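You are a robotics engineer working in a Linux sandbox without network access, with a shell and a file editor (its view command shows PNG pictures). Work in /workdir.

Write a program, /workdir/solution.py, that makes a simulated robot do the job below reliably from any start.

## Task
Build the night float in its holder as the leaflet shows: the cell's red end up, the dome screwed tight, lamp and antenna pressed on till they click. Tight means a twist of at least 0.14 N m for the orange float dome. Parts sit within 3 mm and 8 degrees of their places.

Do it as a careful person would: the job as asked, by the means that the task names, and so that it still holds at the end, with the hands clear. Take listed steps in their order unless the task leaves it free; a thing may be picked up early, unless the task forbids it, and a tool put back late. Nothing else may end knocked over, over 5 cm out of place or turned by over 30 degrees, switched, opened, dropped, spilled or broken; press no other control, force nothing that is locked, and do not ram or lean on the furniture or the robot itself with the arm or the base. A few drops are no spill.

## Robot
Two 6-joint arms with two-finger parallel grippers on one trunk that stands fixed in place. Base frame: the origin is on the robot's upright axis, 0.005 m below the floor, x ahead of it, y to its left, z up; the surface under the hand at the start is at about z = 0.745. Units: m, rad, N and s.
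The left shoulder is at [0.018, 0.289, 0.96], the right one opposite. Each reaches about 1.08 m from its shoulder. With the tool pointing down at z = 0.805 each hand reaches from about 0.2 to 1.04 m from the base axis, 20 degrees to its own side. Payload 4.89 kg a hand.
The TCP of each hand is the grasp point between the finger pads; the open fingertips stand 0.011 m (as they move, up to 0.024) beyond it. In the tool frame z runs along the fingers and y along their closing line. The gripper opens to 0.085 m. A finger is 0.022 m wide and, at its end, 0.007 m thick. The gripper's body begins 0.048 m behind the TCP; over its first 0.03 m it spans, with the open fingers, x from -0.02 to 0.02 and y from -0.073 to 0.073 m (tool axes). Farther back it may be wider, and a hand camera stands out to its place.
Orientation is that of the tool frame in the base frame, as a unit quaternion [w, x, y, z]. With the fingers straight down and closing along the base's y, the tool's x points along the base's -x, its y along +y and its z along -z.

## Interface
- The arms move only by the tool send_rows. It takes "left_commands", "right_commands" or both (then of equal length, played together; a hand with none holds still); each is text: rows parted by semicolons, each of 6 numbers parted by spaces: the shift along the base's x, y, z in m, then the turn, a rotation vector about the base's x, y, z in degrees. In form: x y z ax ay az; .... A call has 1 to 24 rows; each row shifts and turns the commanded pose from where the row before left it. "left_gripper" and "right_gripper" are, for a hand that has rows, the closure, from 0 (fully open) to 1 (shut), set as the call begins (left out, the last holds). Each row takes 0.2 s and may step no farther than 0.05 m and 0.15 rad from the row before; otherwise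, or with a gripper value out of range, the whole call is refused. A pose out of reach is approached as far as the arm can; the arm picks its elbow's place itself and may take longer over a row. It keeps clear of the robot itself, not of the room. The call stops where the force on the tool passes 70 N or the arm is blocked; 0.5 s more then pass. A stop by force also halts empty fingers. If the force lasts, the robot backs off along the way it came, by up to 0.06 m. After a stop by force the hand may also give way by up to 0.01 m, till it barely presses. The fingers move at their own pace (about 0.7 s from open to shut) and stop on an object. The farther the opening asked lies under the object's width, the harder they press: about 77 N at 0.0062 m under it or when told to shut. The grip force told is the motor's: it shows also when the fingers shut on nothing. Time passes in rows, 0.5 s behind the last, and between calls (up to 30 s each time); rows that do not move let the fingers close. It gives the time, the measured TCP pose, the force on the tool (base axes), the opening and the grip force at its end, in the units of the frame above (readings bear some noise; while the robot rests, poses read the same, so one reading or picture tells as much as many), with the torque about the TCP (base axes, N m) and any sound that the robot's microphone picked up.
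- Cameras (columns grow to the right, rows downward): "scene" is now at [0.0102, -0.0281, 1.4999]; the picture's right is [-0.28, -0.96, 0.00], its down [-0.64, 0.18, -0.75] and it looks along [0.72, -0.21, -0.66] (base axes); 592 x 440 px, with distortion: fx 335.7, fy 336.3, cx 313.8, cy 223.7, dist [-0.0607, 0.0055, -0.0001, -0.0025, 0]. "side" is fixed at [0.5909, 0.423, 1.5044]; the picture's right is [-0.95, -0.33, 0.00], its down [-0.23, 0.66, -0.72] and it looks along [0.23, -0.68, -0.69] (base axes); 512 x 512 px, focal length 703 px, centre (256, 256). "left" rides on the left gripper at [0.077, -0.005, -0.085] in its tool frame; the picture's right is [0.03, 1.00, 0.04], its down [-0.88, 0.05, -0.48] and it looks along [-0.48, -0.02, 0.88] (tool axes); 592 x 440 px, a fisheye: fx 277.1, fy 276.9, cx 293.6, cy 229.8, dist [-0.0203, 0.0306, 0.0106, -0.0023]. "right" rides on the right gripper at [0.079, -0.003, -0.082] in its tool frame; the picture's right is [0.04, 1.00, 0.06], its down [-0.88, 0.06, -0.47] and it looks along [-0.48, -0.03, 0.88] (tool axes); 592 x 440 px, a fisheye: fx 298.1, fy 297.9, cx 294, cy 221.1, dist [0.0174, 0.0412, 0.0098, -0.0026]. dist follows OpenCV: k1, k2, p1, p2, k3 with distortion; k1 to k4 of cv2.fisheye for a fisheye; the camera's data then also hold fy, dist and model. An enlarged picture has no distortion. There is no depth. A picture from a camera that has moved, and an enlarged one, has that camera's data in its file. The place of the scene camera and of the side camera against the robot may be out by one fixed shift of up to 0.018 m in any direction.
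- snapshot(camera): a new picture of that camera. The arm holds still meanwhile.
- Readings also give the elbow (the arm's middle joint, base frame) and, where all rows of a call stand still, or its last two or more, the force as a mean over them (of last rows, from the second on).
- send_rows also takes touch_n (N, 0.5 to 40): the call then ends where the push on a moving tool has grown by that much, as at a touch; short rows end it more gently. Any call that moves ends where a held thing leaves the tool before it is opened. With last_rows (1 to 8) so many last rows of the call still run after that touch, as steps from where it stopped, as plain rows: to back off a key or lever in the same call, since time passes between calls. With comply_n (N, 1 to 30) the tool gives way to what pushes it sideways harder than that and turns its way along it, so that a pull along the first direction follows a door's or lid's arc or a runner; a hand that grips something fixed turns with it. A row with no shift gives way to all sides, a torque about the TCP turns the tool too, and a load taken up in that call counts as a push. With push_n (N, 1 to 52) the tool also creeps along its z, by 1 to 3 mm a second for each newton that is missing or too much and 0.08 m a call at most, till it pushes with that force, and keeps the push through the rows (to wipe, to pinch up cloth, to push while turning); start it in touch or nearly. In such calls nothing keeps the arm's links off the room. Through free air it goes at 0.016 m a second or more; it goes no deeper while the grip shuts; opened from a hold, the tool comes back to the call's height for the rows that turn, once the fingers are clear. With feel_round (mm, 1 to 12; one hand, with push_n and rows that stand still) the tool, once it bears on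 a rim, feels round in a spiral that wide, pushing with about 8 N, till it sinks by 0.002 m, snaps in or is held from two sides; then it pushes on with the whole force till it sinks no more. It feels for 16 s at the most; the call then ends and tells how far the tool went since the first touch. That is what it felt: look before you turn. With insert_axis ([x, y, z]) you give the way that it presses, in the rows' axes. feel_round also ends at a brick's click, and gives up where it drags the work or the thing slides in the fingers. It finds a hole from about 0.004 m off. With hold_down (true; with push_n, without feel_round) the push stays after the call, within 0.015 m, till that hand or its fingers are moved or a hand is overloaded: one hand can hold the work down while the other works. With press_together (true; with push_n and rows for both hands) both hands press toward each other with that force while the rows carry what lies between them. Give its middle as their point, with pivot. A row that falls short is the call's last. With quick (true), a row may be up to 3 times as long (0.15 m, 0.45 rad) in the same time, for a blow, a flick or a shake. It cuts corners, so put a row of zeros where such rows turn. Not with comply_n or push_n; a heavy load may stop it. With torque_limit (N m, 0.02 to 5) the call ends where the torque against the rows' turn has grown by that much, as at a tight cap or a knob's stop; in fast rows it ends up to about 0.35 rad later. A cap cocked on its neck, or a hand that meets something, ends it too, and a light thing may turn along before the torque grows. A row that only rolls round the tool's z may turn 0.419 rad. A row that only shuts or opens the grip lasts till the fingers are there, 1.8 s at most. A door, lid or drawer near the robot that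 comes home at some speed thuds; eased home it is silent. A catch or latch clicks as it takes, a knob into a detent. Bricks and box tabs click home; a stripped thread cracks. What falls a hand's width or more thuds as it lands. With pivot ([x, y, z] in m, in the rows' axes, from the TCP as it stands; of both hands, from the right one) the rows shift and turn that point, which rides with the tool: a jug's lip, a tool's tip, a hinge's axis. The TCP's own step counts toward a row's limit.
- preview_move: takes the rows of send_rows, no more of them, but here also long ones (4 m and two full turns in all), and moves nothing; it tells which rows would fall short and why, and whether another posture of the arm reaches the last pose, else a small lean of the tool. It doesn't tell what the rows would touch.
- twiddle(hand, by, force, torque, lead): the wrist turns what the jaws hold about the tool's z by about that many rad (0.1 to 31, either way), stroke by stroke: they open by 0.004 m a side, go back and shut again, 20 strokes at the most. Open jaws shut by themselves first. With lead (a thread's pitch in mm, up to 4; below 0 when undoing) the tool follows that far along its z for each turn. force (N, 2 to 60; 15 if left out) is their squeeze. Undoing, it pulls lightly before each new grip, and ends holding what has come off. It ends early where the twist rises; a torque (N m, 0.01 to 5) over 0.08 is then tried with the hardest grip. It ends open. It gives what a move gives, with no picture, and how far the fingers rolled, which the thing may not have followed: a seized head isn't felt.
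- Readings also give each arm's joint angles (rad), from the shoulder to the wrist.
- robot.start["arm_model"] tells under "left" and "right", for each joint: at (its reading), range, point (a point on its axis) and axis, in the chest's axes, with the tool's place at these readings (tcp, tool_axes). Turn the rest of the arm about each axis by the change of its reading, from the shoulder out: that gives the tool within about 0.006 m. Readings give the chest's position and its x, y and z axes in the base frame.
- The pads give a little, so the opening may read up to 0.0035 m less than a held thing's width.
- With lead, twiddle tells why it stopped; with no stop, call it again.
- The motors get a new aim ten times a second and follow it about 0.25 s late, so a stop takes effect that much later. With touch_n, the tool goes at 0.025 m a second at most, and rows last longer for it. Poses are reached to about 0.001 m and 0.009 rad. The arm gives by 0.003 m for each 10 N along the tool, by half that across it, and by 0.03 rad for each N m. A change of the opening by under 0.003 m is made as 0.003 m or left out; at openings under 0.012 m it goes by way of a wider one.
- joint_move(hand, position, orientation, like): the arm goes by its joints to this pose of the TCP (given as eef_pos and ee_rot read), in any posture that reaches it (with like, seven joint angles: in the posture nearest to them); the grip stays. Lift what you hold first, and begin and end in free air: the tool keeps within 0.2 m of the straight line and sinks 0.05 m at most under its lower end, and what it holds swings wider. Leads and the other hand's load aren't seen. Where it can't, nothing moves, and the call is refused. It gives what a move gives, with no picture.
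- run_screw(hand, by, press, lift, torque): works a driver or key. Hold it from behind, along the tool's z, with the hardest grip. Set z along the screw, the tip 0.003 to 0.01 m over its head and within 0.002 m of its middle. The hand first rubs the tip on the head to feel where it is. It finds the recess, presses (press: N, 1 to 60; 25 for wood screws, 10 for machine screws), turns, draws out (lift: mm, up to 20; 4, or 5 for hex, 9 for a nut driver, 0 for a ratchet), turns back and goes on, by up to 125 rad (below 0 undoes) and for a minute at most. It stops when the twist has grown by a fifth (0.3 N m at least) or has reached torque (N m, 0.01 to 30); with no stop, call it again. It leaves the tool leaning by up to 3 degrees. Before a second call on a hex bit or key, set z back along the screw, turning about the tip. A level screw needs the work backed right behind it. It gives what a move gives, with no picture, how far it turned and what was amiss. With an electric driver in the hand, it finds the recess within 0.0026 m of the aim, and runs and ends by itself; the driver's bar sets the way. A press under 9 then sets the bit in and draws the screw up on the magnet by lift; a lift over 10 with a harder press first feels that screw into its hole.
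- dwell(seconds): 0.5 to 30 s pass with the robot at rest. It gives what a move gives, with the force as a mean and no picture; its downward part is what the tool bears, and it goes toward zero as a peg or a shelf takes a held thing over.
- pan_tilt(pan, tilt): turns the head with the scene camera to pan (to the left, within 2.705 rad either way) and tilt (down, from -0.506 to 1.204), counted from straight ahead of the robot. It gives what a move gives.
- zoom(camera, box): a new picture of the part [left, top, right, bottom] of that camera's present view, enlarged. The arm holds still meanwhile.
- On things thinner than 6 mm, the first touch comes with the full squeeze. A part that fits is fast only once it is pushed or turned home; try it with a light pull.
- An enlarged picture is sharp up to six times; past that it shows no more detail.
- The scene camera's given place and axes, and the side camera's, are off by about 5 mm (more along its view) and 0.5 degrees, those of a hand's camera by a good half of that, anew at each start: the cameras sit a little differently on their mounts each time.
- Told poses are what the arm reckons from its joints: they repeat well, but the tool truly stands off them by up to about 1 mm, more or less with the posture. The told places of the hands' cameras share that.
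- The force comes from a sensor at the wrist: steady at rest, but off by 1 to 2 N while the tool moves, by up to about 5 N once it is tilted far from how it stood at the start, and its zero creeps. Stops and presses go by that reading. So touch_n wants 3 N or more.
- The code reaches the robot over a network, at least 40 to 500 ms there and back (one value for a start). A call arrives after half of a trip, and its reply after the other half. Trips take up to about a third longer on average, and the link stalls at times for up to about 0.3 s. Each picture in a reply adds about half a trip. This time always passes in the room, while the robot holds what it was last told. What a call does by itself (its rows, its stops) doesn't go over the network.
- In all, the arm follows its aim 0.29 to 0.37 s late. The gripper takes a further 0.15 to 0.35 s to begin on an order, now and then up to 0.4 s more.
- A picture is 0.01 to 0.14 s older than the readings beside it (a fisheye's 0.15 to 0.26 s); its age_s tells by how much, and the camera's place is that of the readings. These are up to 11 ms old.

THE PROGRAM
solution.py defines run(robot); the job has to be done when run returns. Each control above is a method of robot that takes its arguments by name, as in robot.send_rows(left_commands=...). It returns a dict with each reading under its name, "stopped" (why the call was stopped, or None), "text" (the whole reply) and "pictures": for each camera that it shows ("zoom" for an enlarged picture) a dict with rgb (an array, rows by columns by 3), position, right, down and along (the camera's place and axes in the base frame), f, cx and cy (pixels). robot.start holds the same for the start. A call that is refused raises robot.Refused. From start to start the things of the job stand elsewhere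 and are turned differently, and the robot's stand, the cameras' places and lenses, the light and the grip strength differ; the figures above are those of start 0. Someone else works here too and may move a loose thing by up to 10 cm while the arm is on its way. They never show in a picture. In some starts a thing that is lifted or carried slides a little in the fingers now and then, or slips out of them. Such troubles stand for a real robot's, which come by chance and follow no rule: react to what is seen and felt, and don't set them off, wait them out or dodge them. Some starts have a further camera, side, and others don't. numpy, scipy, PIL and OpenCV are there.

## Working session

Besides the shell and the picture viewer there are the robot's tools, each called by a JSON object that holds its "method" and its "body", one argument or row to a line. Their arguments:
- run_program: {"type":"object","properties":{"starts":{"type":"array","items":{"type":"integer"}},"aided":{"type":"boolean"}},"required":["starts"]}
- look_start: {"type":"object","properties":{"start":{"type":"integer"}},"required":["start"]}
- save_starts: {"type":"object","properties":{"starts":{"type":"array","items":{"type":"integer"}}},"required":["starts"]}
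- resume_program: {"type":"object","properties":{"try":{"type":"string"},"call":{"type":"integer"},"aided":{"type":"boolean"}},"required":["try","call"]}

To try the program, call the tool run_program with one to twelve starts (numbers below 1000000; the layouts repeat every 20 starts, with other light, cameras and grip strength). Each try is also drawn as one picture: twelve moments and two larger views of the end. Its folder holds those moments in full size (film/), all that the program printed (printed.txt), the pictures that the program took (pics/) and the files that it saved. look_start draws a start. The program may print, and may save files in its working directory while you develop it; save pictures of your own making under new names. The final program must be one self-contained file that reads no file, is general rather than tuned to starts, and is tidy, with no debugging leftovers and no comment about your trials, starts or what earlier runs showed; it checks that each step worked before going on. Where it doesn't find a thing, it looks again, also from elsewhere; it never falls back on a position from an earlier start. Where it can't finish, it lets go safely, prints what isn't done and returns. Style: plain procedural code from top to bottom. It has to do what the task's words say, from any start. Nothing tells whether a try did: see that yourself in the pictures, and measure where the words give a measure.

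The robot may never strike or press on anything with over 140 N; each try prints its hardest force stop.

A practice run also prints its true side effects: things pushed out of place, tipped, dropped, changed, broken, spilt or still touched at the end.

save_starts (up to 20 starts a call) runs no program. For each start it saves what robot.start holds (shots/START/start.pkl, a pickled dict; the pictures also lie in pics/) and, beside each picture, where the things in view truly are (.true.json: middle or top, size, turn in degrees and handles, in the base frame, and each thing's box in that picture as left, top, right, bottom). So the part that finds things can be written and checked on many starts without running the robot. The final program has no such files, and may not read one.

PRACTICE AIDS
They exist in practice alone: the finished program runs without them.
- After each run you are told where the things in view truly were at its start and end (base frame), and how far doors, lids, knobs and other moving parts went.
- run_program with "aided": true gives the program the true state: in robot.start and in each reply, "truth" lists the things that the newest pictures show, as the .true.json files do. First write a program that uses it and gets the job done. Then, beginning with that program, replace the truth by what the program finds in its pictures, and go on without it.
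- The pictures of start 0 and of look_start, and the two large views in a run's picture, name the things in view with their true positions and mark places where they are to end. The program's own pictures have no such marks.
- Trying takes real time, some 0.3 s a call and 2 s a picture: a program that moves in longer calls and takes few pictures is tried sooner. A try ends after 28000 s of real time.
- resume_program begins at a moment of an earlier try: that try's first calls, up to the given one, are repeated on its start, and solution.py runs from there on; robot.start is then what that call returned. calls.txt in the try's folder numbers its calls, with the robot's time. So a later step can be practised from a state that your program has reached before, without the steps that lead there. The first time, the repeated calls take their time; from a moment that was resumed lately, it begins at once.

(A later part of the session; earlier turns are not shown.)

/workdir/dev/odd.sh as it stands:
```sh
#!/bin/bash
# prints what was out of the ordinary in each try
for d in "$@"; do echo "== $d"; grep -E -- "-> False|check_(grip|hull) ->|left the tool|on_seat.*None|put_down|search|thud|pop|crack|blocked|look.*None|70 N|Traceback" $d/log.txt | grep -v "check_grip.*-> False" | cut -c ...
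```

{"method": "run_program", "body": {
  "starts": [9,11,12,13,14,15,16,18,19,28,5,23],
  "aided": true
}}

```text
start 9: the program ran to its end; ended at 698 s after 313 calls; force stops 0; side effects: none; picture: runs/021_start9/film.png
truly, at the start (base frame, m): brass ballast middle [0.693, 0.141, 0.753], turned 21.0 degrees; blue cell middle [0.744, 0.115, 0.76], turned 160.0 degrees; green lamp insert middle [0.766, -0.007, 0.757], turned -153.0 degrees; orange float dome middle [0.806, -0.157, 0.772], turned -158.0 degrees; lime antenna middle [0.633, -0.152, 0.775], turned -105.0 degrees; black float hull middle [0.7, 0.03, 0.791], turned -92.0 degrees; night float kit board middle [0.7, 0.03, 0.752], turned -92.0 degrees
truly, at the end (base frame, m): brass ballast middle [0.7, 0.03, 0.803], turned 3.0 degrees; blue cell middle [0.701, 0.03, 0.822], turned 169.0 degrees; green lamp insert middle [0.7, 0.03, 0.839], turned -151.0 degrees; orange float dome middle [0.7, 0.03, 0.847], turned -59.0 degrees; lime antenna middle [0.7, 0.03, 0.89], turned -95.0 degrees; line spool middle [0.427, -0.657, 0.742], turned -87.0 degrees; orange carton middle [0.574, -0.701, 0.743], turned -50.0 degrees; card box left side middle [0.485, -0.763, 0.735], turned to 0.0 degrees (shut 90.0, open 0.0); card box left front ear middle [0.405, -0.761, 0.735], turned to 0.0 degrees (shut 90.0, open 0.0); card box left back ear middle [0.562, -0.766, 0.735], turned to 0.0 degrees (shut 90.0, open 0.0); card box left lid wing middle [0.638, -0.778, 0.735], turned to 0.0 degrees (shut 90.0, open 0.0)
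truly, parts that move: card box left side turns from 90 (shut) to 0 (open) degrees: 0 at the start, 0 to 0 on the way, 0 at the end; card box left front ear turns from 90 (shut) to 0 (open) degrees: 0 at the start, 0 to 0 on the way, 0 at the end; card box left back ear turns from 90 (shut) to 0 (open) degrees: 0 at the start, 0 to 0 on the way, 0 at the end; card box left lid wing turns from 90 (shut) to 0 (open) degrees: 0 at the start, 0 to 0 on the way, 0 at the end
Not done: the antenna does not go home. Still to be fitted: antenna.

start 11: the program ran to its end; ended at 605 s after 275 calls; force stops 0; side effects: none; picture: runs/021_start11/film.png
truly, at the start (base frame, m): brass ballast middle [0.631, 0.23, 0.76], turned 114.0 degrees; blue cell middle [0.673, 0.137, 0.767], turned -90.0 degrees; green lamp insert middle [0.636, -0.162, 0.763], turned -88.0 degrees; orange float dome middle [0.593, -0.032, 0.779], turned 171.0 degrees; lime antenna middle [0.627, -0.141, 0.782], turned -129.0 degrees; black float hull middle [0.657, 0.049, 0.799], turned -91.0 degrees; night float kit board middle [0.657, 0.049, 0.758], turned -91.0 degrees
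truly, at the end (base frame, m): brass ballast middle [0.657, 0.049, 0.811], turned 94.0 degrees; blue cell middle [0.656, 0.049, 0.831], turned -93.0 degrees; green lamp insert middle [0.657, 0.049, 0.849], turned -65.0 degrees; orange float dome middle [0.657, 0.049, 0.857], turned 4.0 degrees; lime antenna middle [0.657, 0.049, 0.902], turned -121.0 degrees; line spool middle [0.4, -0.622, 0.748], turned -132.0 degrees; orange carton middle [0.533, -0.698, 0.749], turned -35.0 degrees; card box left side middle [0.447, -0.745, 0.741], turned to 0.0 degrees (shut 90.0, open 0.0); card box left back ear middle [0.524, -0.748, 0.741], turned to 0.0 degrees (shut 90.0, open 0.0); card box left front ear middle [0.368, -0.744, 0.741], turned to 0.0 degrees (shut 90.0, open 0.0); card box left lid wing middle [0.6, -0.759, 0.741], turned to 0.0 degrees (shut 90.0, open 0.0); card box middle [0.444, -0.856, 0.741], turned -91.0 degrees; card box back wall middle [0.523, -0.858, 0.741], turned to -0.0 degrees (shut 90.0, open 0.0)
truly, parts that move: card box left side turns from 90 (shut) to 0 (open) degrees: 0 at the start, 0 to 0 on the way, 0 at the end; card box left back ear turns from 90 (shut) to 0 (open) degrees: 0 at the start, 0 to 0 on the way, 0 at the end; card box left front ear turns from 90 (shut) to 0 (open) degrees: 0 at the start, 0 to 0 on the way, 0 at the end; card box left lid wing turns from 90 (shut) to 0 (open) degrees: 0 at the start, 0 to 0 on the way, 0 at the end; card box back wall turns from 90 (shut) to 0 (open) degrees: -0 at the start, -0 to -0 on the way, -0 at the end
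The night float is built.

start 12: the program ran to its end; ended at 584 s after 262 calls; force stops 0; side effects: none; picture: runs/021_start12/film.png
truly, at the start (base frame, m): brass ballast middle [0.873, 0.097, 0.768], turned -86.0 degrees; blue cell middle [0.909, -0.065, 0.761], turned -175.0 degrees; green lamp insert middle [0.764, -0.3, 0.758], turned 29.0 degrees; orange float dome middle [0.781, -0.113, 0.786], turned -139.0 degrees; lime antenna middle [0.75, -0.189, 0.789], turned 19.0 degrees; black float hull middle [0.775, -0.031, 0.806], turned -91.0 degrees
truly, at the end (base frame, m): brass ballast middle [0.775, -0.031, 0.817], turned -91.0 degrees; blue cell middle [0.775, -0.031, 0.835], turned -179.0 degrees; green lamp insert middle [0.774, -0.031, 0.852], turned 49.0 degrees; orange float dome middle [0.774, -0.031, 0.86], turned 115.0 degrees; lime antenna middle [0.774, -0.031, 0.902], turned 30.0 degrees; line spool middle [0.554, -0.681, 0.758], turned 65.0 degrees; orange carton middle [0.677, -0.725, 0.759], turned -12.0 degrees; card box left front ear middle [0.462, -0.812, 0.75], turned to 0.0 degrees (shut 90.0, open 0.0); card box left side middle [0.541, -0.817, 0.75], turned to 0.0 degrees (shut 90.0, open 0.0); card box left back ear middle [0.618, -0.822, 0.75], turned to 0.0 degrees (shut 90.0, open 0.0)
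truly, parts that move: card box left front ear turns from 90 (shut) to 0 (open) degrees: 0 at the start, 0 to 0 on the way, 0 at the end; card box left side turns from 90 (shut) to 0 (open) degrees: 0 at the start, 0 to 0 on the way, 0 at the end; card box left back ear turns from 90 (shut) to 0 (open) degrees: 0 at the start, 0 to 0 on the way, 0 at the end
The night float is built.

start 13: the program ran to its end; ended at 540 s after 268 calls; force stops 0; side effects: none; picture: runs/021_start13/film.png
truly, at the start (base frame, m): brass ballast middle [0.793, 0.051, 0.766], turned 148.0 degrees; blue cell middle [0.73, 0.166, 0.759], turned 67.0 degrees; green lamp insert middle [0.725, -0.273, 0.77], turned 62.0 degrees; orange float dome middle [0.766, -0.225, 0.784], turned -60.0 degrees; lime antenna middle [0.677, -0.231, 0.787], turned -179.0 degrees
truly, at the end (base frame, m): brass ballast middle [0.717, -0.071, 0.815], turned 145.0 degrees; blue cell middle [0.716, -0.071, 0.834], turned 41.0 degrees; green lamp insert middle [0.717, -0.071, 0.851], turned 76.0 degrees; orange float dome middle [0.717, -0.071, 0.859], turned -159.0 degrees; lime antenna middle [0.717, -0.071, 0.902], turned -170.0 degrees; line spool middle [0.494, -0.742, 0.755], turned -46.0 degrees; orange carton middle [0.576, -0.741, 0.756], turned -52.0 degrees
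The night float is built.

start 14: the program ran to its end; ended at 585 s after 295 calls; force stops 0; side effects: none; picture: runs/021_start14/film.png
truly, at the start (base frame, m): brass ballast middle [0.839, 0.083, 0.752], turned 61.0 degrees; blue cell middle [0.709, -0.121, 0.759], turned -102.0 degrees; green lamp insert middle [0.866, -0.123, 0.755], turned -154.0 degrees; orange float dome middle [0.861, -0.181, 0.771], turned 6.0 degrees; lime antenna middle [0.736, -0.239, 0.774], turned 18.0 degrees; black float hull middle [0.759, -0.066, 0.791], turned -86.0 degrees; night float kit board middle [0.759, -0.066, 0.75], turned -86.0 degrees
truly, at the end (base frame, m): brass ballast middle [0.76, -0.067, 0.803], turned 46.0 degrees; blue cell middle [0.76, -0.067, 0.822], turned -102.0 degrees; green lamp insert middle [0.76, -0.067, 0.84], turned -166.0 degrees; orange float dome middle [0.76, -0.067, 0.848], turned -100.0 degrees; lime antenna middle [0.76, -0.067, 0.892], turned 28.0 degrees; line spool middle [0.535, -0.757, 0.741], turned -32.0 degrees
The night float is built.

start 15: the program ran to its end; ended at 574 s after 252 calls; force stops 0; side effects: none; picture: runs/021_start15/film.png
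truly, at the start (base frame, m): brass ballast middle [0.741, -0.103, 0.755], turned 132.0 degrees; blue cell middle [0.883, -0.066, 0.762], turned 105.0 degrees; green lamp insert middle [0.739, -0.229, 0.759], turned -78.0 degrees; orange float dome middle [0.807, -0.384, 0.773], turned -89.0 degrees; lime antenna middle [0.719, -0.315, 0.776], turned 156.0 degrees
truly, at the end (base frame, m): brass ballast middle [0.784, -0.173, 0.804], turned 116.0 degrees; blue cell middle [0.783, -0.173, 0.821], turned 90.0 degrees; green lamp insert middle [0.783, -0.173, 0.839], turned -78.0 degrees; orange float dome middle [0.783, -0.173, 0.846], turned -18.0 degrees; lime antenna middle [0.783, -0.173, 0.888], turned 165.0 degrees; line spool middle [0.529, -0.834, 0.745], turned 83.0 degrees
The night float is built.

start 16: the program ran to its end; ended at 718 s after 288 calls; force stops 0; side effects: none; picture: runs/021_start16/film.png
truly, at the start (base frame, m): brass ballast middle [0.877, 0.124, 0.758], turned -83.0 degrees; blue cell middle [0.833, -0.056, 0.764], turned -107.0 degrees; green lamp insert middle [0.828, -0.23, 0.761], turned 17.0 degrees; orange float dome middle [0.83, -0.17, 0.777], turned -137.0 degrees; lime antenna middle [0.743, -0.19, 0.78], turned -103.0 degrees; black float hull middle [0.789, -0.017, 0.797], turned -93.0 degrees
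truly, at the end (base frame, m): brass ballast middle [0.79, -0.017, 0.809], turned -94.0 degrees; blue cell middle [0.79, -0.017, 0.828], turned -108.0 degrees; green lamp insert middle [0.789, -0.017, 0.847], turned 38.0 degrees; orange float dome middle [0.789, -0.017, 0.855], turned -123.0 degrees; lime antenna middle [0.789, -0.017, 0.9], turned -93.0 degrees; line spool middle [0.512, -0.675, 0.746], turned -133.0 degrees; card box left front ear middle [0.483, -0.803, 0.738], turned to 0.0 degrees (shut 90.0, open 0.0); card box left side middle [0.562, -0.807, 0.738], turned to 0.0 degrees (shut 90.0, open 0.0); orange carton middle [0.684, -0.774, 0.747], turned -16.0 degrees; card box left back ear middle [0.639, -0.811, 0.738], turned to 0.0 degrees (shut 90.0, open 0.0)
truly, parts that move: card box left front ear turns from 90 (shut) to 0 (open) degrees: 0 at the start, 0 to 0 on the way, 0 at the end; card box left side turns from 90 (shut) to 0 (open) degrees: 0 at the start, 0 to 0 on the way, 0 at the end; card box left back ear turns from 90 (shut) to 0 (open) degrees: 0 at the start, 0 to 0 on the way, 0 at the end
The night float is built.

start 18: the program ran to its end; ended at 465 s after 231 calls; force stops 0; side effects: none; picture: runs/021_start18/film.png
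truly, at the start (base frame, m): brass ballast middle [0.669, -0.03, 0.768], turned 70.0 degrees; blue cell middle [0.674, 0.061, 0.775], turned 123.0 degrees; green lamp insert middle [0.691, -0.284, 0.772], turned -143.0 degrees; orange float dome middle [0.719, -0.144, 0.787], turned -117.0 degrees; lime antenna middle [0.589, -0.234, 0.79], turned 178.0 degrees; black float hull middle [0.644, -0.072, 0.808], turned -92.0 degrees; night float kit board middle [0.644, -0.072, 0.766], turned -92.0 degrees
truly, at the end (base frame, m): brass ballast middle [0.643, -0.071, 0.82], turned 70.0 degrees; blue cell middle [0.644, -0.071, 0.839], turned 108.0 degrees; green lamp insert middle [0.644, -0.071, 0.857], turned -125.0 degrees; orange float dome middle [0.644, -0.071, 0.866], turned 168.0 degrees; lime antenna middle [0.643, -0.071, 0.91], turned -171.0 degrees; line spool middle [0.368, -0.717, 0.756], turned 85.0 degrees; orange carton middle [0.508, -0.811, 0.757], turned 11.0 degrees
The night float is built.

start 19: the program ran to its end; ended at 521 s after 258 calls; force stops 0; side effects: none; picture: runs/021_start19/film.png
truly, at the start (base frame, m): brass ballast middle [0.873, 0.027, 0.765], turned 161.0 degrees; blue cell middle [0.767, 0.202, 0.758], turned 160.0 degrees; green lamp insert middle [0.836, -0.27, 0.756], turned -174.0 degrees; orange float dome middle [0.881, -0.121, 0.783], turned -66.0 degrees; lime antenna middle [0.754, -0.194, 0.786], turned -43.0 degrees
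truly, at the end (base frame, m): brass ballast middle [0.785, -0.035, 0.812], turned 122.0 degrees; blue cell middle [0.785, -0.035, 0.83], turned 127.0 degrees; green lamp insert middle [0.785, -0.035, 0.847], turned -156.0 degrees; orange float dome middle [0.785, -0.035, 0.854], turned -152.0 degrees; lime antenna middle [0.785, -0.035, 0.895], turned -32.0 degrees; line spool middle [0.574, -0.73, 0.756], turned 119.0 degrees; orange carton middle [0.714, -0.71, 0.76], turned -58.0 degrees
The night float is built.

start 28: the program ran to its end; ended at 462 s after 227 calls; force stops 0; side effects: none; picture: runs/021_start28/film.png
truly, at the start (base frame, m): brass ballast middle [0.827, -0.068, 0.751], turned 135.0 degrees; blue cell middle [0.775, -0.037, 0.757], turned 108.0 degrees; green lamp insert middle [0.803, -0.219, 0.754], turned 82.0 degrees; orange float dome middle [0.794, -0.327, 0.761], turned -175.0 degrees; lime antenna middle [0.713, -0.241, 0.771], turned -37.0 degrees; black float hull middle [0.732, -0.084, 0.787], turned -91.0 degrees; night float kit board middle [0.732, -0.084, 0.749], turned -91.0 degrees
truly, at the end (base frame, m): brass ballast middle [0.733, -0.084, 0.798], turned 133.0 degrees; blue cell middle [0.732, -0.084, 0.816], turned 109.0 degrees; green lamp insert middle [0.732, -0.085, 0.833], turned 91.0 degrees; orange float dome middle [0.732, -0.085, 0.84], turned 163.0 degrees; lime antenna middle [0.732, -0.085, 0.881], turned -26.0 degrees; line spool middle [0.496, -0.773, 0.741], turned -29.0 degrees
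The night float is built.

start 5: the program ran to its end; ended at 544 s after 237 calls; force stops 0; side effects: none; picture: runs/021_start5/film.png
truly, at the start (base frame, m): brass ballast middle [0.641, 0.101, 0.759], turned -164.0 degrees; blue cell middle [0.597, 0.018, 0.766], turned 31.0 degrees; green lamp insert middle [0.691, -0.064, 0.763], turned 127.0 degrees; orange float dome middle [0.725, -0.126, 0.777], turned 135.0 degrees; lime antenna middle [0.638, -0.188, 0.78], turned -112.0 degrees; black float hull middle [0.67, -0.004, 0.797], turned -86.0 degrees; night float kit board middle [0.67, -0.004, 0.758], turned -86.0 degrees
truly, at the end (base frame, m): brass ballast middle [0.671, -0.004, 0.808], turned -168.0 degrees; blue cell middle [0.671, -0.005, 0.827], turned 42.0 degrees; green lamp insert middle [0.67, -0.004, 0.844], turned 126.0 degrees; orange float dome middle [0.67, -0.004, 0.852], turned -49.0 degrees; lime antenna middle [0.67, -0.004, 0.895], turned -102.0 degrees; line spool middle [0.463, -0.732, 0.748], turned -84.0 degrees; orange carton middle [0.647, -0.669, 0.749], turned -28.0 degrees; card box left side middle [0.529, -0.813, 0.741], turned to 0.0 degrees (shut 90.0, open 0.0); card box left front ear middle [0.45, -0.819, 0.741], turned to 0.0 degrees (shut 90.0, open 0.0); card box left back ear middle [0.606, -0.809, 0.741], turned to 0.0 degrees (shut 90.0, open 0.0)
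truly, parts that move: card box left side turns from 90 (shut) to 0 (open) degrees: 0 at the start, 0 to 0 on the way, 0 at the end; card box left front ear turns from 90 (shut) to 0 (open) degrees: 0 at the start, 0 to 0 on the way, 0 at the end; card box left back ear turns from 90 (shut) to 0 (open) degrees: 0 at the start, 0 to 0 on the way, 0 at the end
The night float is built.

start 23: the program ran to its end; ended at 588 s after 268 calls; force stops 0; side effects: none; picture: runs/021_start23/film.png
truly, at the start (base frame, m): brass ballast middle [0.757, 0.006, 0.763], turned -144.0 degrees; blue cell middle [0.788, 0.048, 0.769], turned -64.0 degrees; green lamp insert middle [0.737, -0.186, 0.766], turned 166.0 degrees; orange float dome middle [0.683, -0.28, 0.781], turned 42.0 degrees; lime antenna middle [0.751, -0.23, 0.784], turned 77.0 degrees; black float hull middle [0.72, -0.067, 0.801], turned -73.0 degrees; night float kit board middle [0.72, -0.067, 0.762], turned -73.0 degrees
truly, at the end (base frame, m): brass ballast middle [0.721, -0.067, 0.812], turned -136.0 degrees; blue cell middle [0.721, -0.068, 0.83], turned -72.0 degrees; green lamp insert middle [0.72, -0.067, 0.848], turned 174.0 degrees; orange float dome middle [0.72, -0.067, 0.855], turned 42.0 degrees; lime antenna middle [0.72, -0.067, 0.897], turned 88.0 degrees; line spool middle [0.459, -0.724, 0.752], turned -88.0 degrees; orange carton middle [0.655, -0.763, 0.753], turned -32.0 degrees; card box left front ear middle [0.43, -0.852, 0.745], turned to 0.0 degrees (shut 90.0, open 0.0); card box left side middle [0.509, -0.855, 0.745], turned to 0.0 degrees (shut 90.0, open 0.0)
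truly, parts that move: card box left front ear turns from 90 (shut) to 0 (open) degrees: 0 at the start, 0 to 0 on the way, 0 at the end; card box left side turns from 90 (shut) to 0 (open) degrees: 0 at the start, 0 to 0 on the way, 0 at the end
The night float is built.
```

```bash
cd /workdir; sed -n '/install dome/,$p' runs/021_start9/log.txt; dev/odd.sh runs/021_*; for d in runs/021_*; do echo $d $(tail -1 $d/log.txt); done
```

```text
249 576 install dome -> None 6.8s
253 587   recognise antenna [0.92, 0.97] mid [ 633.1 -151.9  774.1] tilt 0.0 | err [ 0.1  0.1 -0.9] true tilt 0 0.1s
253 587  locate antenna right -> True 0.4s
253 587  plan_grasp right antenna -> ([ 633.1 -151.9  775.1], R(z [ 0.  0. -1.] x [-0.9 -0.3  0. ]), 0.02866) 0.0s
255 589   fit pick antenna [0.94] moved [0.1 0.3 0. ] 0.0 deg mid [ 633.2 -151.7  774.1] tilt 0.0 | err [ 0.2  0.3 -0.9] true tilt 0
258 598  pick right antenna -> True 0.1s
261 603   fit check_grip antenna [0.73] moved [-0.2 -0.   0.2] 0.7 deg mid [699.2  30.3 905.7] tilt 0.4 | err [-0.8  0.3 -0.3] true tilt 0
261 603   fit check_hull dome [0.8] moved [-1.2 -0.7  0. ] 0.0 deg mid [698.6  29.7 848.2] tilt 0.2 | err [-1.4 -0.3  1.2] true tilt 0
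263 608   ! send_rows the force on the tool changed by as much as was as [] [700.   30.8 892.3] [0.5, 0.3, 0.8] 0.0 0.0133
263 608   depth right -> 120.3 0.0s
263 608  offer right antenna -> True 0.2s
269 618   fit inspect hull [0.72, 0.68] moved [0.3 0.  0. ] 0.2 deg mid [700.   30.6 790.8] tilt 0.2 | err [-0.   0.6 -0.2] true tilt 0
269 618   recognise antenna [0.95, 0.95] mid [700.   31.  891.7] tilt 0.3 | err [-0.   1.  -0.3] true tilt 0 0.1s
269 618  on_seat right antenna -> 4.651 0.5s
273 627   ! send_rows the force on the tool changed by as much as was as [] [700.3  31.  943. ] [0.1, 0.3, 1.2] -0.01 0.0
278 634   ! send_rows None ['snap'] [700.6  31.1 941.3] [0.5, 0.6, 14.9] 0.01 0.0
281 638  press right antenna -> True 0.0s
285 645   fit inspect hull [0.69, 0.7] moved [ 0.1 -0.2  0. ] 0.2 deg mid [699.8  30.3 790.8] tilt 0.2 | err [-0.2  0.3 -0.2] true tilt 0
285 645   recognise antenna [0.95, 0.95] mid [699.6  30.5 890.9] tilt 0.2 | err [-0.4  0.5  0.9] true tilt 0 0.1s
285 645  on_seat right antenna -> 3.824 0.5s
289 654   ! send_rows the force on the tool changed by as much as was as [] [699.5  31.  942.1] [0.5, 0.5, 1.1] 0.0 0.0
295 663  press right antenna -> True 0.0s
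299 669   fit inspect hull [0.7, 0.85] moved [ 0.3 -0.3  0. ] 0.3 deg mid [699.9  30.5 790.8] tilt 0.3 | err [-0.1  0.5 -0.2] true tilt 0
299 669   recognise antenna [0.95, 0.9] mid [699.7  30.4 891. ] tilt 0.5 | err [-0.3  0.4  1. ] true tilt 0 0.1s
299 669  on_seat right antenna -> 3.951 0.5s
303 679   ! send_rows the force on the tool changed by as much as was as [] [700.1  30.7 941.8] [0.6, 0.5, 1.5] -0.02 0.0
308 686  press right antenna -> True 0.0s
312 692   fit inspect hull [0.86, 0.7] moved [ 0.3 -0.3  0. ] 0.3 deg mid [699.8  30.5 790.8] tilt 0.3 | err [-0.2  0.5 -0.2] true tilt 0
312 692   recognise antenna [0.89, 0.95] mid [699.7  30.4 890.9] tilt 0.5 | err [-0.3  0.4  0.9] true tilt 0 0.1s
312 692  on_seat right antenna -> 3.813 0.5s
313 697 end scale 0.974 heights {'ballast': 1.0, 'cell': 2.0, 'lamp': 1.2, 'dome': 1.6, 'antenna': 2.7} hull tilt 0
== runs/021_start11
44 93    ! send_rows the held thing left the tool; the commanded pose i ['thud'] [653.7  62.5 898.4] [-0.2, -0.3, -0.3] 0.01 0.0067
44 93   travel left [656.4  49.1 902.3] -> False 0.0s
44 93  offer left ballast -> False 0.0s
52 105   in_bore left ballast -> False 0.0s
52 105  on_seat left ballast -> None 1.5s
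55 110  search ballast -> True 0.2s
== runs/021_start12
== runs/021_start13
106 192   check_grip -> True
== runs/021_start14
103 182  pick right lamp -> False 0.1s
107 188  locate lamp right -> False 0.1s
112 196  search lamp -> True 0.2s
162 293   check_grip -> True
164 294   check_grip -> True
== runs/021_start15
== runs/021_start16
== runs/021_start18
== runs/021_start19
== runs/021_start23
== runs/021_start28
== runs/021_start5
== runs/021_start9
48 109  pick left ballast -> False 0.1s
runs/021_start11 275 605 end scale 1.023 heights {'ballast': 0.4, 'cell': 1.5, 'lamp': 0.8, 'dome': 0.8, 'antenna': 1.8} hull tilt 0
runs/021_start12 262 584 end scale 0.976 heights {'ballast': -0.0, 'cell': -0.1, 'lamp': -1.0, 'dome': -0.6, 'antenna': -0.6} hull tilt 0
runs/021_start13 268 540 end scale 0.968 heights {'ballast': 0.1, 'cell': 1.2, 'lamp': 0.5, 'dome': 0.9, 'antenna': 2.4} hull tilt 0
runs/021_start14 295 585 end scale 0.999 heights {'ballast': 0.7, 'cell': 1.2, 'lamp': 1.0, 'dome': 1.2, 'antenna': 2.2} hull tilt 0
runs/021_start15 252 574 end scale 0.958 heights {'ballast': 1.2, 'cell': 0.5, 'lamp': 1.0, 'dome': 0.5, 'antenna': 1.4} hull tilt 0
runs/021_start16 288 717 end scale 1.035 heights {'ballast': 0.3, 'cell': 0.2, 'lamp': 0.2, 'dome': 0.2, 'antenna': 0.6} hull tilt 0
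runs/021_start18 231 465 end scale 1.027 heights {'ballast': 0.4, 'cell': 0.4, 'lamp': -0.4, 'dome': 0.6, 'antenna': 0.5} hull tilt 0
runs/021_start19 258 521 end scale 0.932 heights {'ballast': 0.5, 'cell': 1.3, 'lamp': 1.2, 'dome': 1.0, 'antenna': 1.9} hull tilt 0
runs/021_start23 268 588 end scale 0.977 heights {'ballast': -0.0, 'cell': -0.1, 'lamp': -0.0, 'dome': -0.6, 'antenna': -0.7} hull tilt 0
runs/021_start28 227 462 end scale 0.941 heights {'ballast': 0.4, 'cell': 1.0, 'lamp': 0.8, 'dome': 0.4, 'antenna': 1.0} hull tilt 0
runs/021_start5 237 544 end scale 0.985 heights {'ballast': -0.1, 'cell': 0.6, 'lamp': -0.4, 'dome': -0.1, 'antenna': 0.5} hull tilt 0
runs/021_start9 313 697 end scale 0.974 heights {'ballast': 1.0, 'cell': 2.0, 'lamp': 1.2, 'dome': 1.6, 'antenna': 2.7} hull tilt 0
```

```bash
cd /workdir; cat src/10_head.py src/20_robot.py src/30_camera.py
```

```text
"""Builds the night float in its holder: ballast, cell, lamp, dome, antenna.

Every part is a solid of revolution. It is found by its colour, and its place and axis are fitted to its outline in
pictures from the hands' cameras, which are first calibrated on the hull. Lengths are in m unless marked mm.
"""
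import re

import cv2
import numpy as np
from scipy.spatial.transform import Rotation

HANDS = ("left", "right")
PARTS = ("ballast", "cell", "lamp", "dome", "antenna")
UP = np.array([0.0, 0.0, 1.0])
DOWN = np.diag([-1.0, 1.0, -1.0])
OPEN = 0.085
TIGHT = 0.26

# Cross-sections at scale 1, in mm: radius, height and the finish of the face that leads to the next corner.
PROFILES = {
    "ballast": [(0, 0, "brass"), (6.1, 0, "brass"), (6.97, 0.8, "brass"), (6.97, 11.2, "brass"), (6.1, 12, "brass"),
                (0, 12, "")],
    "cell": [(0, 0, "pale"), (6.1, 0, "pale"), (7, 1.1, "blue"), (7.05, 18.2, "red"), (7, 23.5, "pale"),
             (6.3, 24.4, "pale"), (2.5, 24.4, "pale"), (2.4, 25.2, "pale"), (0, 25.2, "")],
    "lamp": [(0, 6.2, "green"), (10.2, 6.2, "green"), (10.2, 0, "green"), (13.35, 0, "green"), (13.47, 10.4, "green"),
             (12.7, 11, "green"), (2.9, 11, "pale"), (2.42, 18.6, "pale"), (1.6, 19.3, "pale"), (0, 19.3, "")],
    "dome": [(0, 19, "orange"), (16.5, 19, "orange"), (16.5, 0, "orange"), (22, 0, "orange"), (22, 12.9, "orange"),
             (21.1, 18.3, "orange"), (18.9, 23.6, "orange"), (15.15, 29.6, "orange"), (6.6, 40.1, "orange"),
             (3.92, 40.1, "pale"), (3.92, 48.25, "pale"), (3.2, 49.15, "pale"), (0, 49.15, "")],
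    "antenna": [(0, 9, "lime"), (4.2, 9, "lime"), (4.2, 0, "lime"), (6.5, 0, "lime"), (6.55, 13.7, "lime"),
                (2.9, 15, "lime"), (2.9, 38.4, "lime"), (4.3, 41.6, "lime"), (4.45, 53.4, "lime"), (3, 55.2, "lime"),
                (0, 55.2, "")],
    "hull": [(0, 26, "dim"), (4, 26, "dim"), (17.2, 48, "dim"), (21.6, 61, "black"), (22.08, 70.85, "white"),
             (22.07, 74.4, "black"), (22, 76, "black"), (16.52, 76.1, "white"), (16.54, 82.7, "white"),
             (10, 83.2, "white"), (10, 89.2, "white"), (8.6, 89.2, "white"), (7.65, 87.8, "white"), (7.65, 76, "black"),
             (7.65, 50, "black"), (0, 50, "")],
    "peg": [(0, 7.6, "bare"), (3.5, 7.6, "bare"), (3.5, 8, "bare"), (0, 8, "")],
}
# What each thing takes up, as stacked cylinders in mm: radius, foot, top.
BULK = {
    "ballast": [(7, 0, 12)],
    "cell": [(7, 0, 25)],
    "lamp": [(13.5, 0, 11), (2.5, 11, 19.2)],
    "dome": [(22, 0, 22), (19, 22, 30), (14, 30, 38), (5, 38, 49.2)],
    "antenna": [(6.5, 0, 14), (4.4, 14, 55)],
    "hull": [(12, 23, 40), (19, 40, 54), (22, 54, 76), (16.5, 76, 83.2), (10, 83, 89.4)],
    "holder": [(30, 0, 23)],
    "peg": [(3.5, 0, 8)],
}
# The coloured finishes: their range of hue in degrees, and the saturations from which they begin and fully count.
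TINTS = {"brass": (34, 61, 0.43, 0.58), "blue": (212, 250, 0.14, 0.32), "red": (-20, 14, 0.3, 0.55),
         "green": (90, 165, 0.24, 0.38), "orange": (-5, 24, 0.42, 0.64), "lime": (67, 90, 0.42, 0.62),
         "wood": (22, 50, 0.1, 0.2)}
# How each thing is spotted: its finish, the radius of that patch and the height of its middle, in mm.
MARKS = {"ballast": ("brass", 6.5, 6), "cell": ("blue", 6.5, 9), "lamp": ("green", 12, 5), "dome": ("orange", 20, 17),
         "antenna": ("lime", 8, 25), "hull": ("bare", 21, 77), "peg": ("bare", 3.5, 8)}
# Where each part is gripped, in mm: radius, foot and top of its straight wall, and the least length to hold of it.
WAISTS = {"ballast": (7, 0.8, 11.2, 4.5), "cell": (7, 1, 23.5, 7), "lamp": (13.4, 0, 10.4, 5), "dome": (22, 0, 14, 6),
          "antenna": (6.5, 0, 13.7, 6)}
# How each part goes on, in mm: how far the fingers stay above its foot, and the heights of that foot on the hull where
# it meets the rim, under which it is surely in, and where it is home.
RISE = {"ballast": 4, "cell": 11, "lamp": 2.7, "dome": 5, "antenna": 3.5}
RIM = {"ballast": 89.4, "cell": 89.4, "lamp": 89.4, "dome": 102.5, "antenna": 125.2}
INSIDE = {"ballast": 87.6, "cell": 82, "lamp": 87.3, "dome": 88, "antenna": 122}
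HOME = {"ballast": 50, "cell": 62, "lamp": 83.2, "dome": 76, "antenna": 116.1}
BOARD = np.array([0.240, 0.460, 0.014])
PEG = np.array([-35.0, -180.5, 0.0])

# What the program knows: the last readings, the cameras and their corrections, and where things are.
S = {}


class Stuck(Exception):
    """The job cannot go on."""


def unit(v):
    return v / np.maximum(np.linalg.norm(v, axis=-1, keepdims=True), 1e-12)


def dot(a, b):
    return np.sum(a * b, axis=-1)


def turn(vector):
    return Rotation.from_rotvec(vector).as_matrix()


def level(angle):
    """The level direction at this bearing."""
    return np.stack([np.cos(angle), np.sin(angle), np.zeros_like(angle)], -1)


def degrees_between(a, b):
    return np.degrees(np.arccos(np.clip(dot(unit(a), unit(b)), -1, 1)))


def frame(axis):
    """A rotation whose z is this axis."""
    x = unit(np.cross([0.0, 1.0, 0.0] if abs(axis[1]) < 0.9 else [1.0, 0.0, 0.0], axis))
    return np.stack([x, np.cross(axis, x), axis], 1)


def mm(length):
    """A length of the drawing at this kit's scale, in m."""
    return 0.001 * S["scale"] * length


def height(name):
    return mm(BULK[name][-1][2])


def radius(name):
    return mm(max(c[0] for c in BULK[name]))


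def middle(name, place):
    """A place is a pair: the middle of the thing's foot, and its axis."""
    return place[0] + place[1] * height(name) / 2


# ---------------------------------------------------------------- the robot

def call(control, **arguments):
    reply = getattr(S["robot"], control)(**arguments)
    if "left_eef_pos" in reply:
        S["now"] = reply
    for line in re.findall(r"heard: (.*)", reply["text"]):
        S["heard"] += re.findall(r"[a-z]+", line)
    return reply


def pose(hand):
    w, x, y, z = S["now"][hand + "_ee_rot"]
    return np.array(S["now"][hand + "_eef_pos"], float), Rotation.from_quat([x, y, z, w]).as_matrix()


def opening(hand):
    return S["now"][hand + "_gripper_width"]


def force(hand):
    return np.array(S["now"].get(hand + "_mean force", S["now"][hand + "_wrist_force"]), float)


def other(hand):
    return HANDS[hand == "left"]


def fingertip(width):
    """How far the fingertips stand beyond the TCP at this opening."""
    return np.sqrt(0.057 ** 2 - (width / 2 - 0.0055) ** 2) - 0.0326


def send(hand, rows, width=None, **options):
    """Plays rows of a shift and a turn in rad. Returns why they stopped, or None."""
    if width is not None:
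        options[hand + "_gripper"] = float(np.clip(1 - width / OPEN, 0, 1))
    for first in range(0, len(rows), 24):
        text = "; ".join(" ".join("%.5f" % v for v in np.r_[row[:3], np.degrees(row[3:])])
                         for row in rows[first:first + 24])
        stopped = call("send_rows", **{hand + "_commands": text}, **options)["stopped"]
        if stopped:
            return stopped
    return None


def set_jaws(hand, width):
    send(hand, np.zeros((3, 6)), width)


def shift(hand, by, spin=np.zeros(3), step=0.02, rest=1, **options):
    """Moves straight by this shift and rotation vector, then stands for so many rows."""
    count = int(np.ceil(max(np.linalg.norm(by) / step, np.linalg.norm(spin) / 0.12, 1)))
    return send(hand, [np.r_[by, spin] / count] * count + [np.zeros(6)] * rest, **options)


def glide(hand, p, R, **options):
    """Moves straight to a pose nearby."""
    p0, R0 = pose(hand)
    return shift(hand, p - p0, Rotation.from_matrix(R @ R0.T).as_rotvec(), **options)


def read_arm(start, hand):
    model = start["arm_model"][hand]
    point = np.array(model["point"]) @ np.array(start["chest axes"]) + start["chest position"]
    across = np.array(model["axis"][1]) @ np.array(start["chest axes"])
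    flat = point - np.outer((point - point[0]) @ across, across)
    return {"base": point[0], "side": (point[6] - point[0]) @ across,
            "upper": np.linalg.norm(flat[3] - flat[1]), "fore": np.linalg.norm(flat[4] - flat[3]),
            "wrist": abs((point[6] - point[5]) @ np.array(model["axis"][5])),
            "tool": abs((np.array(model["tcp"]) - model["point"][5]) @ np.array(model["axis"][6]))}


def wrist_of(hand, p, z):
    """The wrist's centre, the arm's joint axis, and the link that leads to the wrist, for tool directions z."""
    arm = S["arms"][hand]
    wrist = p - arm["tool"] * z
    out = wrist - arm["base"]
    swing = np.arcsin(np.clip(arm["side"] / np.hypot(out[..., 0], out[..., 1]), -1, 1))
    across = level(np.arctan2(out[..., 1], out[..., 0]) - swing + np.pi / 2)
    return wrist, across, unit(np.cross(z, across))


def roll_of(hand, p, R):
    link = wrist_of(hand, p, R[..., 2])[2]
    return np.arctan2(dot(np.cross(R[..., 0], link), R[..., 2]), -dot(link, R[..., 0]))


def slack(hand, p, R):
    """How much farther the arm could stretch at these poses; below zero where it cannot take them."""
    arm = S["arms"][hand]
    wrist, across, link = wrist_of(hand, p, R[..., 2])
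    stretch = np.linalg.norm(wrist - arm["wrist"] * link - arm["side"] * across - arm["base"], axis=-1)
    sound = (np.abs(dot(R[..., 2], across)) < 0.965) & (np.abs(roll_of(hand, p, R)) < 2.8) & (stretch > 0.28)
    return np.where(sound, arm["upper"] + arm["fore"] - 0.006 - stretch, -1.0)


def hand_balls(hand, width):
    """Balls (x, y, z, radius) in the tool frame that cover the gripper; all but the pads have some room to spare."""
    tip, half = fingertip(width), width / 2
    balls = [(x, half + 0.0037, tip - z, 0.0037) for x in (-0.0075, 0, 0.0075) for z in (0.0037, 0.011, 0.02, 0.03)]
    balls += [(0, half + 0.008, tip - z, 0.008) for z in (0.014, 0.022, 0.03)]
    balls += [(x, half + y, tip - z, 0.011) for x in (-0.006, 0.006) for y, z in ((0.013, 0.041), (0.023, 0.051))]
    balls += [(0, half / 2 + 0.04, tip - 0.07, 0.016), (0, 0.055 + half / 6, -0.066 - half / 2, 0.016)]
    balls += [(x, half / 2 + 0.017, tip - 0.072, 0.012) for x in (-0.011, 0.011)]
    balls += [(x, -y, z, r) for x, y, z, r in balls]
    balls += [(0, y, -0.09, 0.03) for y in (-0.022, 0.022)] + [(0, 0, z, 0.045) for z in (-0.115, -0.15, -0.19)]
    balls += [(-0.042, 0, z, 0.02) for z in (-0.094, -0.118)] + [(0.055, 0, -0.115, 0.016)]
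    at, axes = S["mounts"][hand]
    return np.array(balls + [(*(at - 0.013 * axes[:, 2]), 0.022)])


def body_balls(hand, p, R, width, load=None):
    """Centres and radii of balls over the gripper, its load, the wrist and the forearm, for rows of poses."""
    arm, balls = S["arms"][hand], hand_balls(hand, width)
    if load:
        name, (foot, axis) = load
        ring = level(np.arange(8) * np.pi / 4) @ frame(axis).T
        balls = np.vstack([balls] + [np.c_[foot + mm(z) * axis + mm(r) * ring, np.zeros(8)]
                                     for r, *ends in BULK[name] for z in ends])
    wrist, across, link = wrist_of(hand, p, R[:, :, 2])
    knuckle = wrist - arm["wrist"] * link
    fore = knuckle - arm["side"] * across
    span = fore - arm["base"]
    rise = np.sqrt(np.maximum(arm["fore"] * arm["upper"] - dot(span, span) / 4, 0))
    elbow = fore - span / 2 + rise[:, None] * unit(np.cross(span, across))
    links = [wrist, knuckle, (knuckle + fore) / 2] + [fore + t * (elbow - fore) for t in (0, 0.25, 0.5, 0.75, 1)]
    centres = np.concatenate([p[:, None] + np.einsum("nij,kj->nki", R, balls[:, :3]), np.stack(links, 1)], 1)
    return centres, np.r_[balls[:, 3], [0.066] * len(links)]


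def box_gap(points, box):
    centre, axes, half = box
    q = np.abs((points - centre) @ axes) - half
    return np.linalg.norm(np.maximum(q, 0), axis=-1) + np.minimum(q.max(-1), 0)


def thing_gap(points, name, place):
    offset = points - place[0]
    z = offset @ place[1]
    r = np.sqrt(np.maximum(dot(offset, offset) - z * z, 0))
    gaps = []
    for wide, foot, top in BULK[name]:
        a, b = r - mm(wide), np.maximum(mm(foot) - z, z - mm(top))
        gaps.append(np.hypot(np.maximum(a, 0), np.maximum(b, 0)) + np.minimum(np.maximum(a, b), 0))
    return np.min(gaps, 0)


def ground_gap(points):
    return np.minimum(points[..., 2] - S["table"], box_gap(points, S["board"]))


def things_gap(points, skip=()):
    gaps = [thing_gap(points, name, place) for name, place in S["things"].items() if name not in skip]
    return np.min(gaps + [box_gap(points, S["leaflet"])], 0)


def room(hand, p, R, width, skip=(), load=None):
    """For rows of poses, the least gap to the ground and the least gap to the things and to the other hand."""
    centres, radii = body_balls(hand, p, R, width, load)
    gap = (things_gap(centres, skip) - radii).min(1)
    p2, R2 = pose(other(hand))
    centres2, radii2 = body_balls(other(hand), p2[None], R2[None], opening(other(hand)))
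    for i in np.flatnonzero(np.linalg.norm(p - p2, axis=1) < 0.2):
        apart = np.linalg.norm(centres[i, :, None] - centres2[0], axis=-1) - radii[:, None] - radii2
        gap[i] = min(gap[i], apart.min())
    return (ground_gap(centres) - radii).min(1), gap


def sweep(hand, stations):
    """Close-set poses through the stations, with the wrist rolling the way that its joint allows."""
    ps, Rs = [stations[0][0][None]], [stations[0][1][None]]
    for (p0, R0), (p1, R1) in zip(stations, stations[1:]):
        roll0, roll1 = roll_of(hand, p0, R0), roll_of(hand, p1, R1)
        count = max(np.linalg.norm(p1 - p0) / 0.008, abs(roll1 - roll0) / 0.03, degrees_between(R0[:, 2], R1[:, 2]), 1)
        t = np.linspace(0, 1, int(count) + 2)[1:, None]
        p, z, roll = p0 + t * (p1 - p0), unit(R0[:, 2] + t * (R1[:, 2] - R0[:, 2])), roll0 + t * (roll1 - roll0)
        link = wrist_of(hand, p, z)[2]
        x = -np.cos(roll) * link - np.sin(roll) * np.cross(z, link)
        ps.append(p)
        Rs.append(np.stack([x, np.cross(z, x), z], -1))
    return np.concatenate(ps), np.concatenate(Rs)


def rows_along(ps, Rs):
    rows, last = [], 0
    for i in range(1, len(ps)):
        row = np.r_[ps[i] - ps[last], Rotation.from_matrix(Rs[i] @ Rs[last].T).as_rotvec()]
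        corner = i == len(ps) - 1 or np.linalg.norm(unit(ps[i + 1] - ps[i]) - unit(ps[i] - ps[i - 1])) > 0.1
        if corner or np.linalg.norm(row[:3]) > 0.033 or np.linalg.norm(row[3:]) > 0.11:
            count = int(np.linalg.norm(row[3:]) / 0.148) + 1
            rows += [row / count] * count + [np.zeros(6)] * int(corner)
            last = i
    return rows


def travel(hand, p, R, width=None):
    """Goes to a pose by the lowest way that keeps clear of all that is known. Returns whether it got there."""
    p0, R0 = pose(hand)
    ways = [[(p0, R0), (p, R)]]
    for z in min(p0[2], p[2]) + np.arange(0.02, 0.34, 0.03):
        for inward in (0, 0.06):
            over = [np.r_[q[:2], max(z, q[2])] + inward * unit((S["arms"][hand]["base"] - q) * [1, 1, 0])
                    for q in (p0, p)]
            ways.append([(p0, R0), (over[0], R0), (over[1], R), (p, R)])
    best, best_gap = None, -0.012
    for way in ways:
        ps, Rs = sweep(hand, way)
        free = slack(hand, ps, Rs)
        if free.min() < min(0, free[0]) - 0.003:
            continue
        gap = np.minimum(*room(hand, ps, Rs, max(opening(hand), width or 0), load=S["held"].get(hand)))
        wanted = np.minimum(gap[0] + 0.15 * np.linalg.norm(ps - p0, axis=1), gap[-1] + 0.15 * np.linalg.norm(ps - p, axis=1))
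        spare = (gap - np.minimum(wanted - 0.002, 0.018)).min()
        if spare > best_gap and gap.min() > min(gap[0], gap[-1], 0.004) - 0.002:
            best, best_gap = (ps, Rs), spare
        if best_gap >= 0:
            break
    if best is None:
        return False
    stopped = send(hand, rows_along(*best), width)
    return not stopped and np.linalg.norm(pose(hand)[0] - p) < 0.006


def park(hand):
    """Takes a hand out of the way of the other hand and of the scene camera."""
    base = S["arms"][hand]["base"]
    p = np.array([base[0] + 0.42, base[1] * 1.25, S["table"] + 0.3])
    return np.linalg.norm(pose(hand)[0] - p) < 0.02 or travel(hand, p, DOWN)


# ---------------------------------------------------------------- cameras

def picture(camera, data):
    axes = np.stack([data["right"], data["down"], data["along"]], 1)
    return {"camera": camera, "at": np.array(data["position"], float), "axes": Rotation.from_matrix(axes).as_matrix(),
            "focal": np.array([data["f"], data.get("fy", data["f"])]), "centre": np.array([data["cx"], data["cy"]]),
            "dist": data.get("dist"), "model": data.get("model"), "fingers": [],
            "rgb": cv2.GaussianBlur(np.asarray(data["rgb"], np.float32), (0, 0), 1.0)}


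def eye(pic, fix=None):
    """The camera's place and axes with its correction, a shift and a turn in its own axes."""
    fix = S["fixes"][pic["camera"]] if fix is None else fix
    return pic["at"] + pic["axes"] @ fix[:3], pic["axes"] @ turn(fix[3:])


def project(pic, points, fix=None):
    at, axes = eye(pic, fix)
    q, k = (points - at) @ axes, pic["dist"]
    if pic["model"] == "fisheye":
        t = np.arctan2(np.linalg.norm(q[..., :2], axis=-1, keepdims=True), q[..., 2:])
        flat = unit(q[..., :2]) * t * (1 + k[0] * t ** 2 + k[1] * t ** 4 + k[2] * t ** 6 + k[3] * t ** 8)
    else:
        flat = q[..., :2] / np.maximum(q[..., 2:], 1e-4)
        if k is not None:
            r2 = dot(flat, flat)[..., None]
            flat = flat * (1 + k[0] * r2 + k[1] * r2 ** 2 + 2 * dot(flat, k[3:1:-1])[..., None]) + r2 * k[3:1:-1]
    return pic["centre"] + pic["focal"] * flat


def rays(pic, pixels):
    """The camera's place and the directions through these pixels of an enlarged picture."""
    at, axes = eye(pic)
    flat = (np.asarray(pixels, float) - pic["centre"]) / pic["focal"]
    return at, unit(np.concatenate([flat, np.ones_like(flat[..., :1])], -1) @ axes.T)


def on_level(pic, pixels, z):
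    at, way = rays(pic, pixels)
    return at + way * (z - at[2]) / np.minimum(way[..., 2:], -1e-3)


def sample(image, pixels):
    pixels = (pixels - 0.5).astype(np.float32)
    return cv2.remap(image, pixels[..., 0], pixels[..., 1], cv2.INTER_LINEAR)


def in_view(pic, pixels, border=2):
    return np.all((pixels > border) & (pixels < np.array(pic["rgb"].shape[1::-1]) - border), -1)


def finger_boxes(p, R, width):
    return [(p + R @ [0, side * (width / 2 + 0.008), fingertip(width) - 0.03], R, np.array([0.012, 0.008, 0.0305]))
            for side in (-1, 1)]


def sight_gap(pic, points, skip=()):
    """How well the sight lines to these points clear the fingers, the board and the things."""
    line = points[:, None] + unit(eye(pic)[0] - points)[:, None] * np.geomspace(0.002, 0.25, 40)[:, None]
    gaps = [box_gap(line, box) - 0.0012 for box in pic["fingers"]] + [box_gap(line, S["board"]) + 0.003]
    return np.min(gaps + [things_gap(line, skip)], (0, 2))


def zoom(camera, point, reach):
    """An enlarged picture of what lies within reach of a point."""
    lens = dict(S["lenses"][camera])
    if camera in HANDS:
        (p, R), (at, axes) = pose(camera), S["mounts"][camera]
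        lens.update(at=p + R @ at, axes=R @ axes)
    size = np.array(lens["rgb"].shape[1::-1])
    half = np.clip(lens["focal"][0] * reach / np.linalg.norm(point - lens["at"]), 42, size[1] / 2 - 1)
    centre = np.clip(project(lens, point), half, size - half)
    box = [int(v) for v in np.r_[centre - half, centre + half]]
    pic = picture(camera, call("zoom", camera=camera, box=box)["pictures"]["zoom"])
    pic["fingers"] = [box for hand in HANDS for box in finger_boxes(*pose(hand), opening(hand))]
    return pic


def view_poses(hand, target, distance, slope, skip=()):
    """Poses from which the hand's camera sees a point: bearing, cost and pose, the best one at each bearing."""
    bearing, farther, lean = [g.ravel() for g in np.meshgrid(np.radians(np.arange(0, 360, 15)), (0, 0.04, 0.09, 0.16),
                                                             np.radians((0, 12, 25)), indexing="ij")]
    sight = np.cos(np.radians(slope)) * level(bearing) + np.sin(np.radians(slope)) * UP
    outward = unit((target - S["arms"][hand]["base"]) * [1, 1, 0])
    R = turn(lean[:, None] * np.cross(outward, UP)) @ turn((bearing - np.pi)[:, None] * UP) @ DOWN
    p = target + (distance + farther)[:, None] * sight - R @ S["mounts"][hand][0]
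    line = target + sight[:, None] * np.arange(0.008, 0.2, 0.008)[:, None]
    free = np.minimum(things_gap(line, skip), ground_gap(line)).min(1)
    for box in finger_boxes(np.zeros(3), np.eye(3), OPEN):
        free = np.minimum(free, box_gap((line - p[:, None]) @ R, box).min(1))
    cost = 6 * farther + 0.6 * lean + 100 * np.clip(0.01 - free, 0, 0.02)
    cost[(slack(hand, p, R) < 0.004) | (np.minimum(*room(hand, p, R, OPEN)) < 0.015)] = np.inf
    best = cost.reshape(24, -1).argmin(1) + np.arange(24) * (len(cost) // 24)
    return [(bearing[i], cost[i], p[i], R[i]) for i in best if np.isfinite(cost[i])]


def look(hand, target, reach, taken, distance=0.2, slope=54, skip=()):
    """Takes a picture of a point from a side that the pictures taken so far do not show. None if there is no way."""
    sides = [unit((eye(pic)[0] - target) * [1, 1, 0]) for pic in taken]
    roll = roll_of(hand, *pose(hand))

    def cost(view):
        apart = min([degrees_between(level(view[0]), side) for side in sides] + [85])
        return view[1] - apart / 45 + 0.12 * abs(roll_of(hand, *view[2:]) - roll)

    for view in sorted(view_poses(hand, target, distance, slope, skip), key=cost)[:4]:
        if travel(hand, view[2], view[3], OPEN):
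            return zoom(hand, target, reach)
    return None
```

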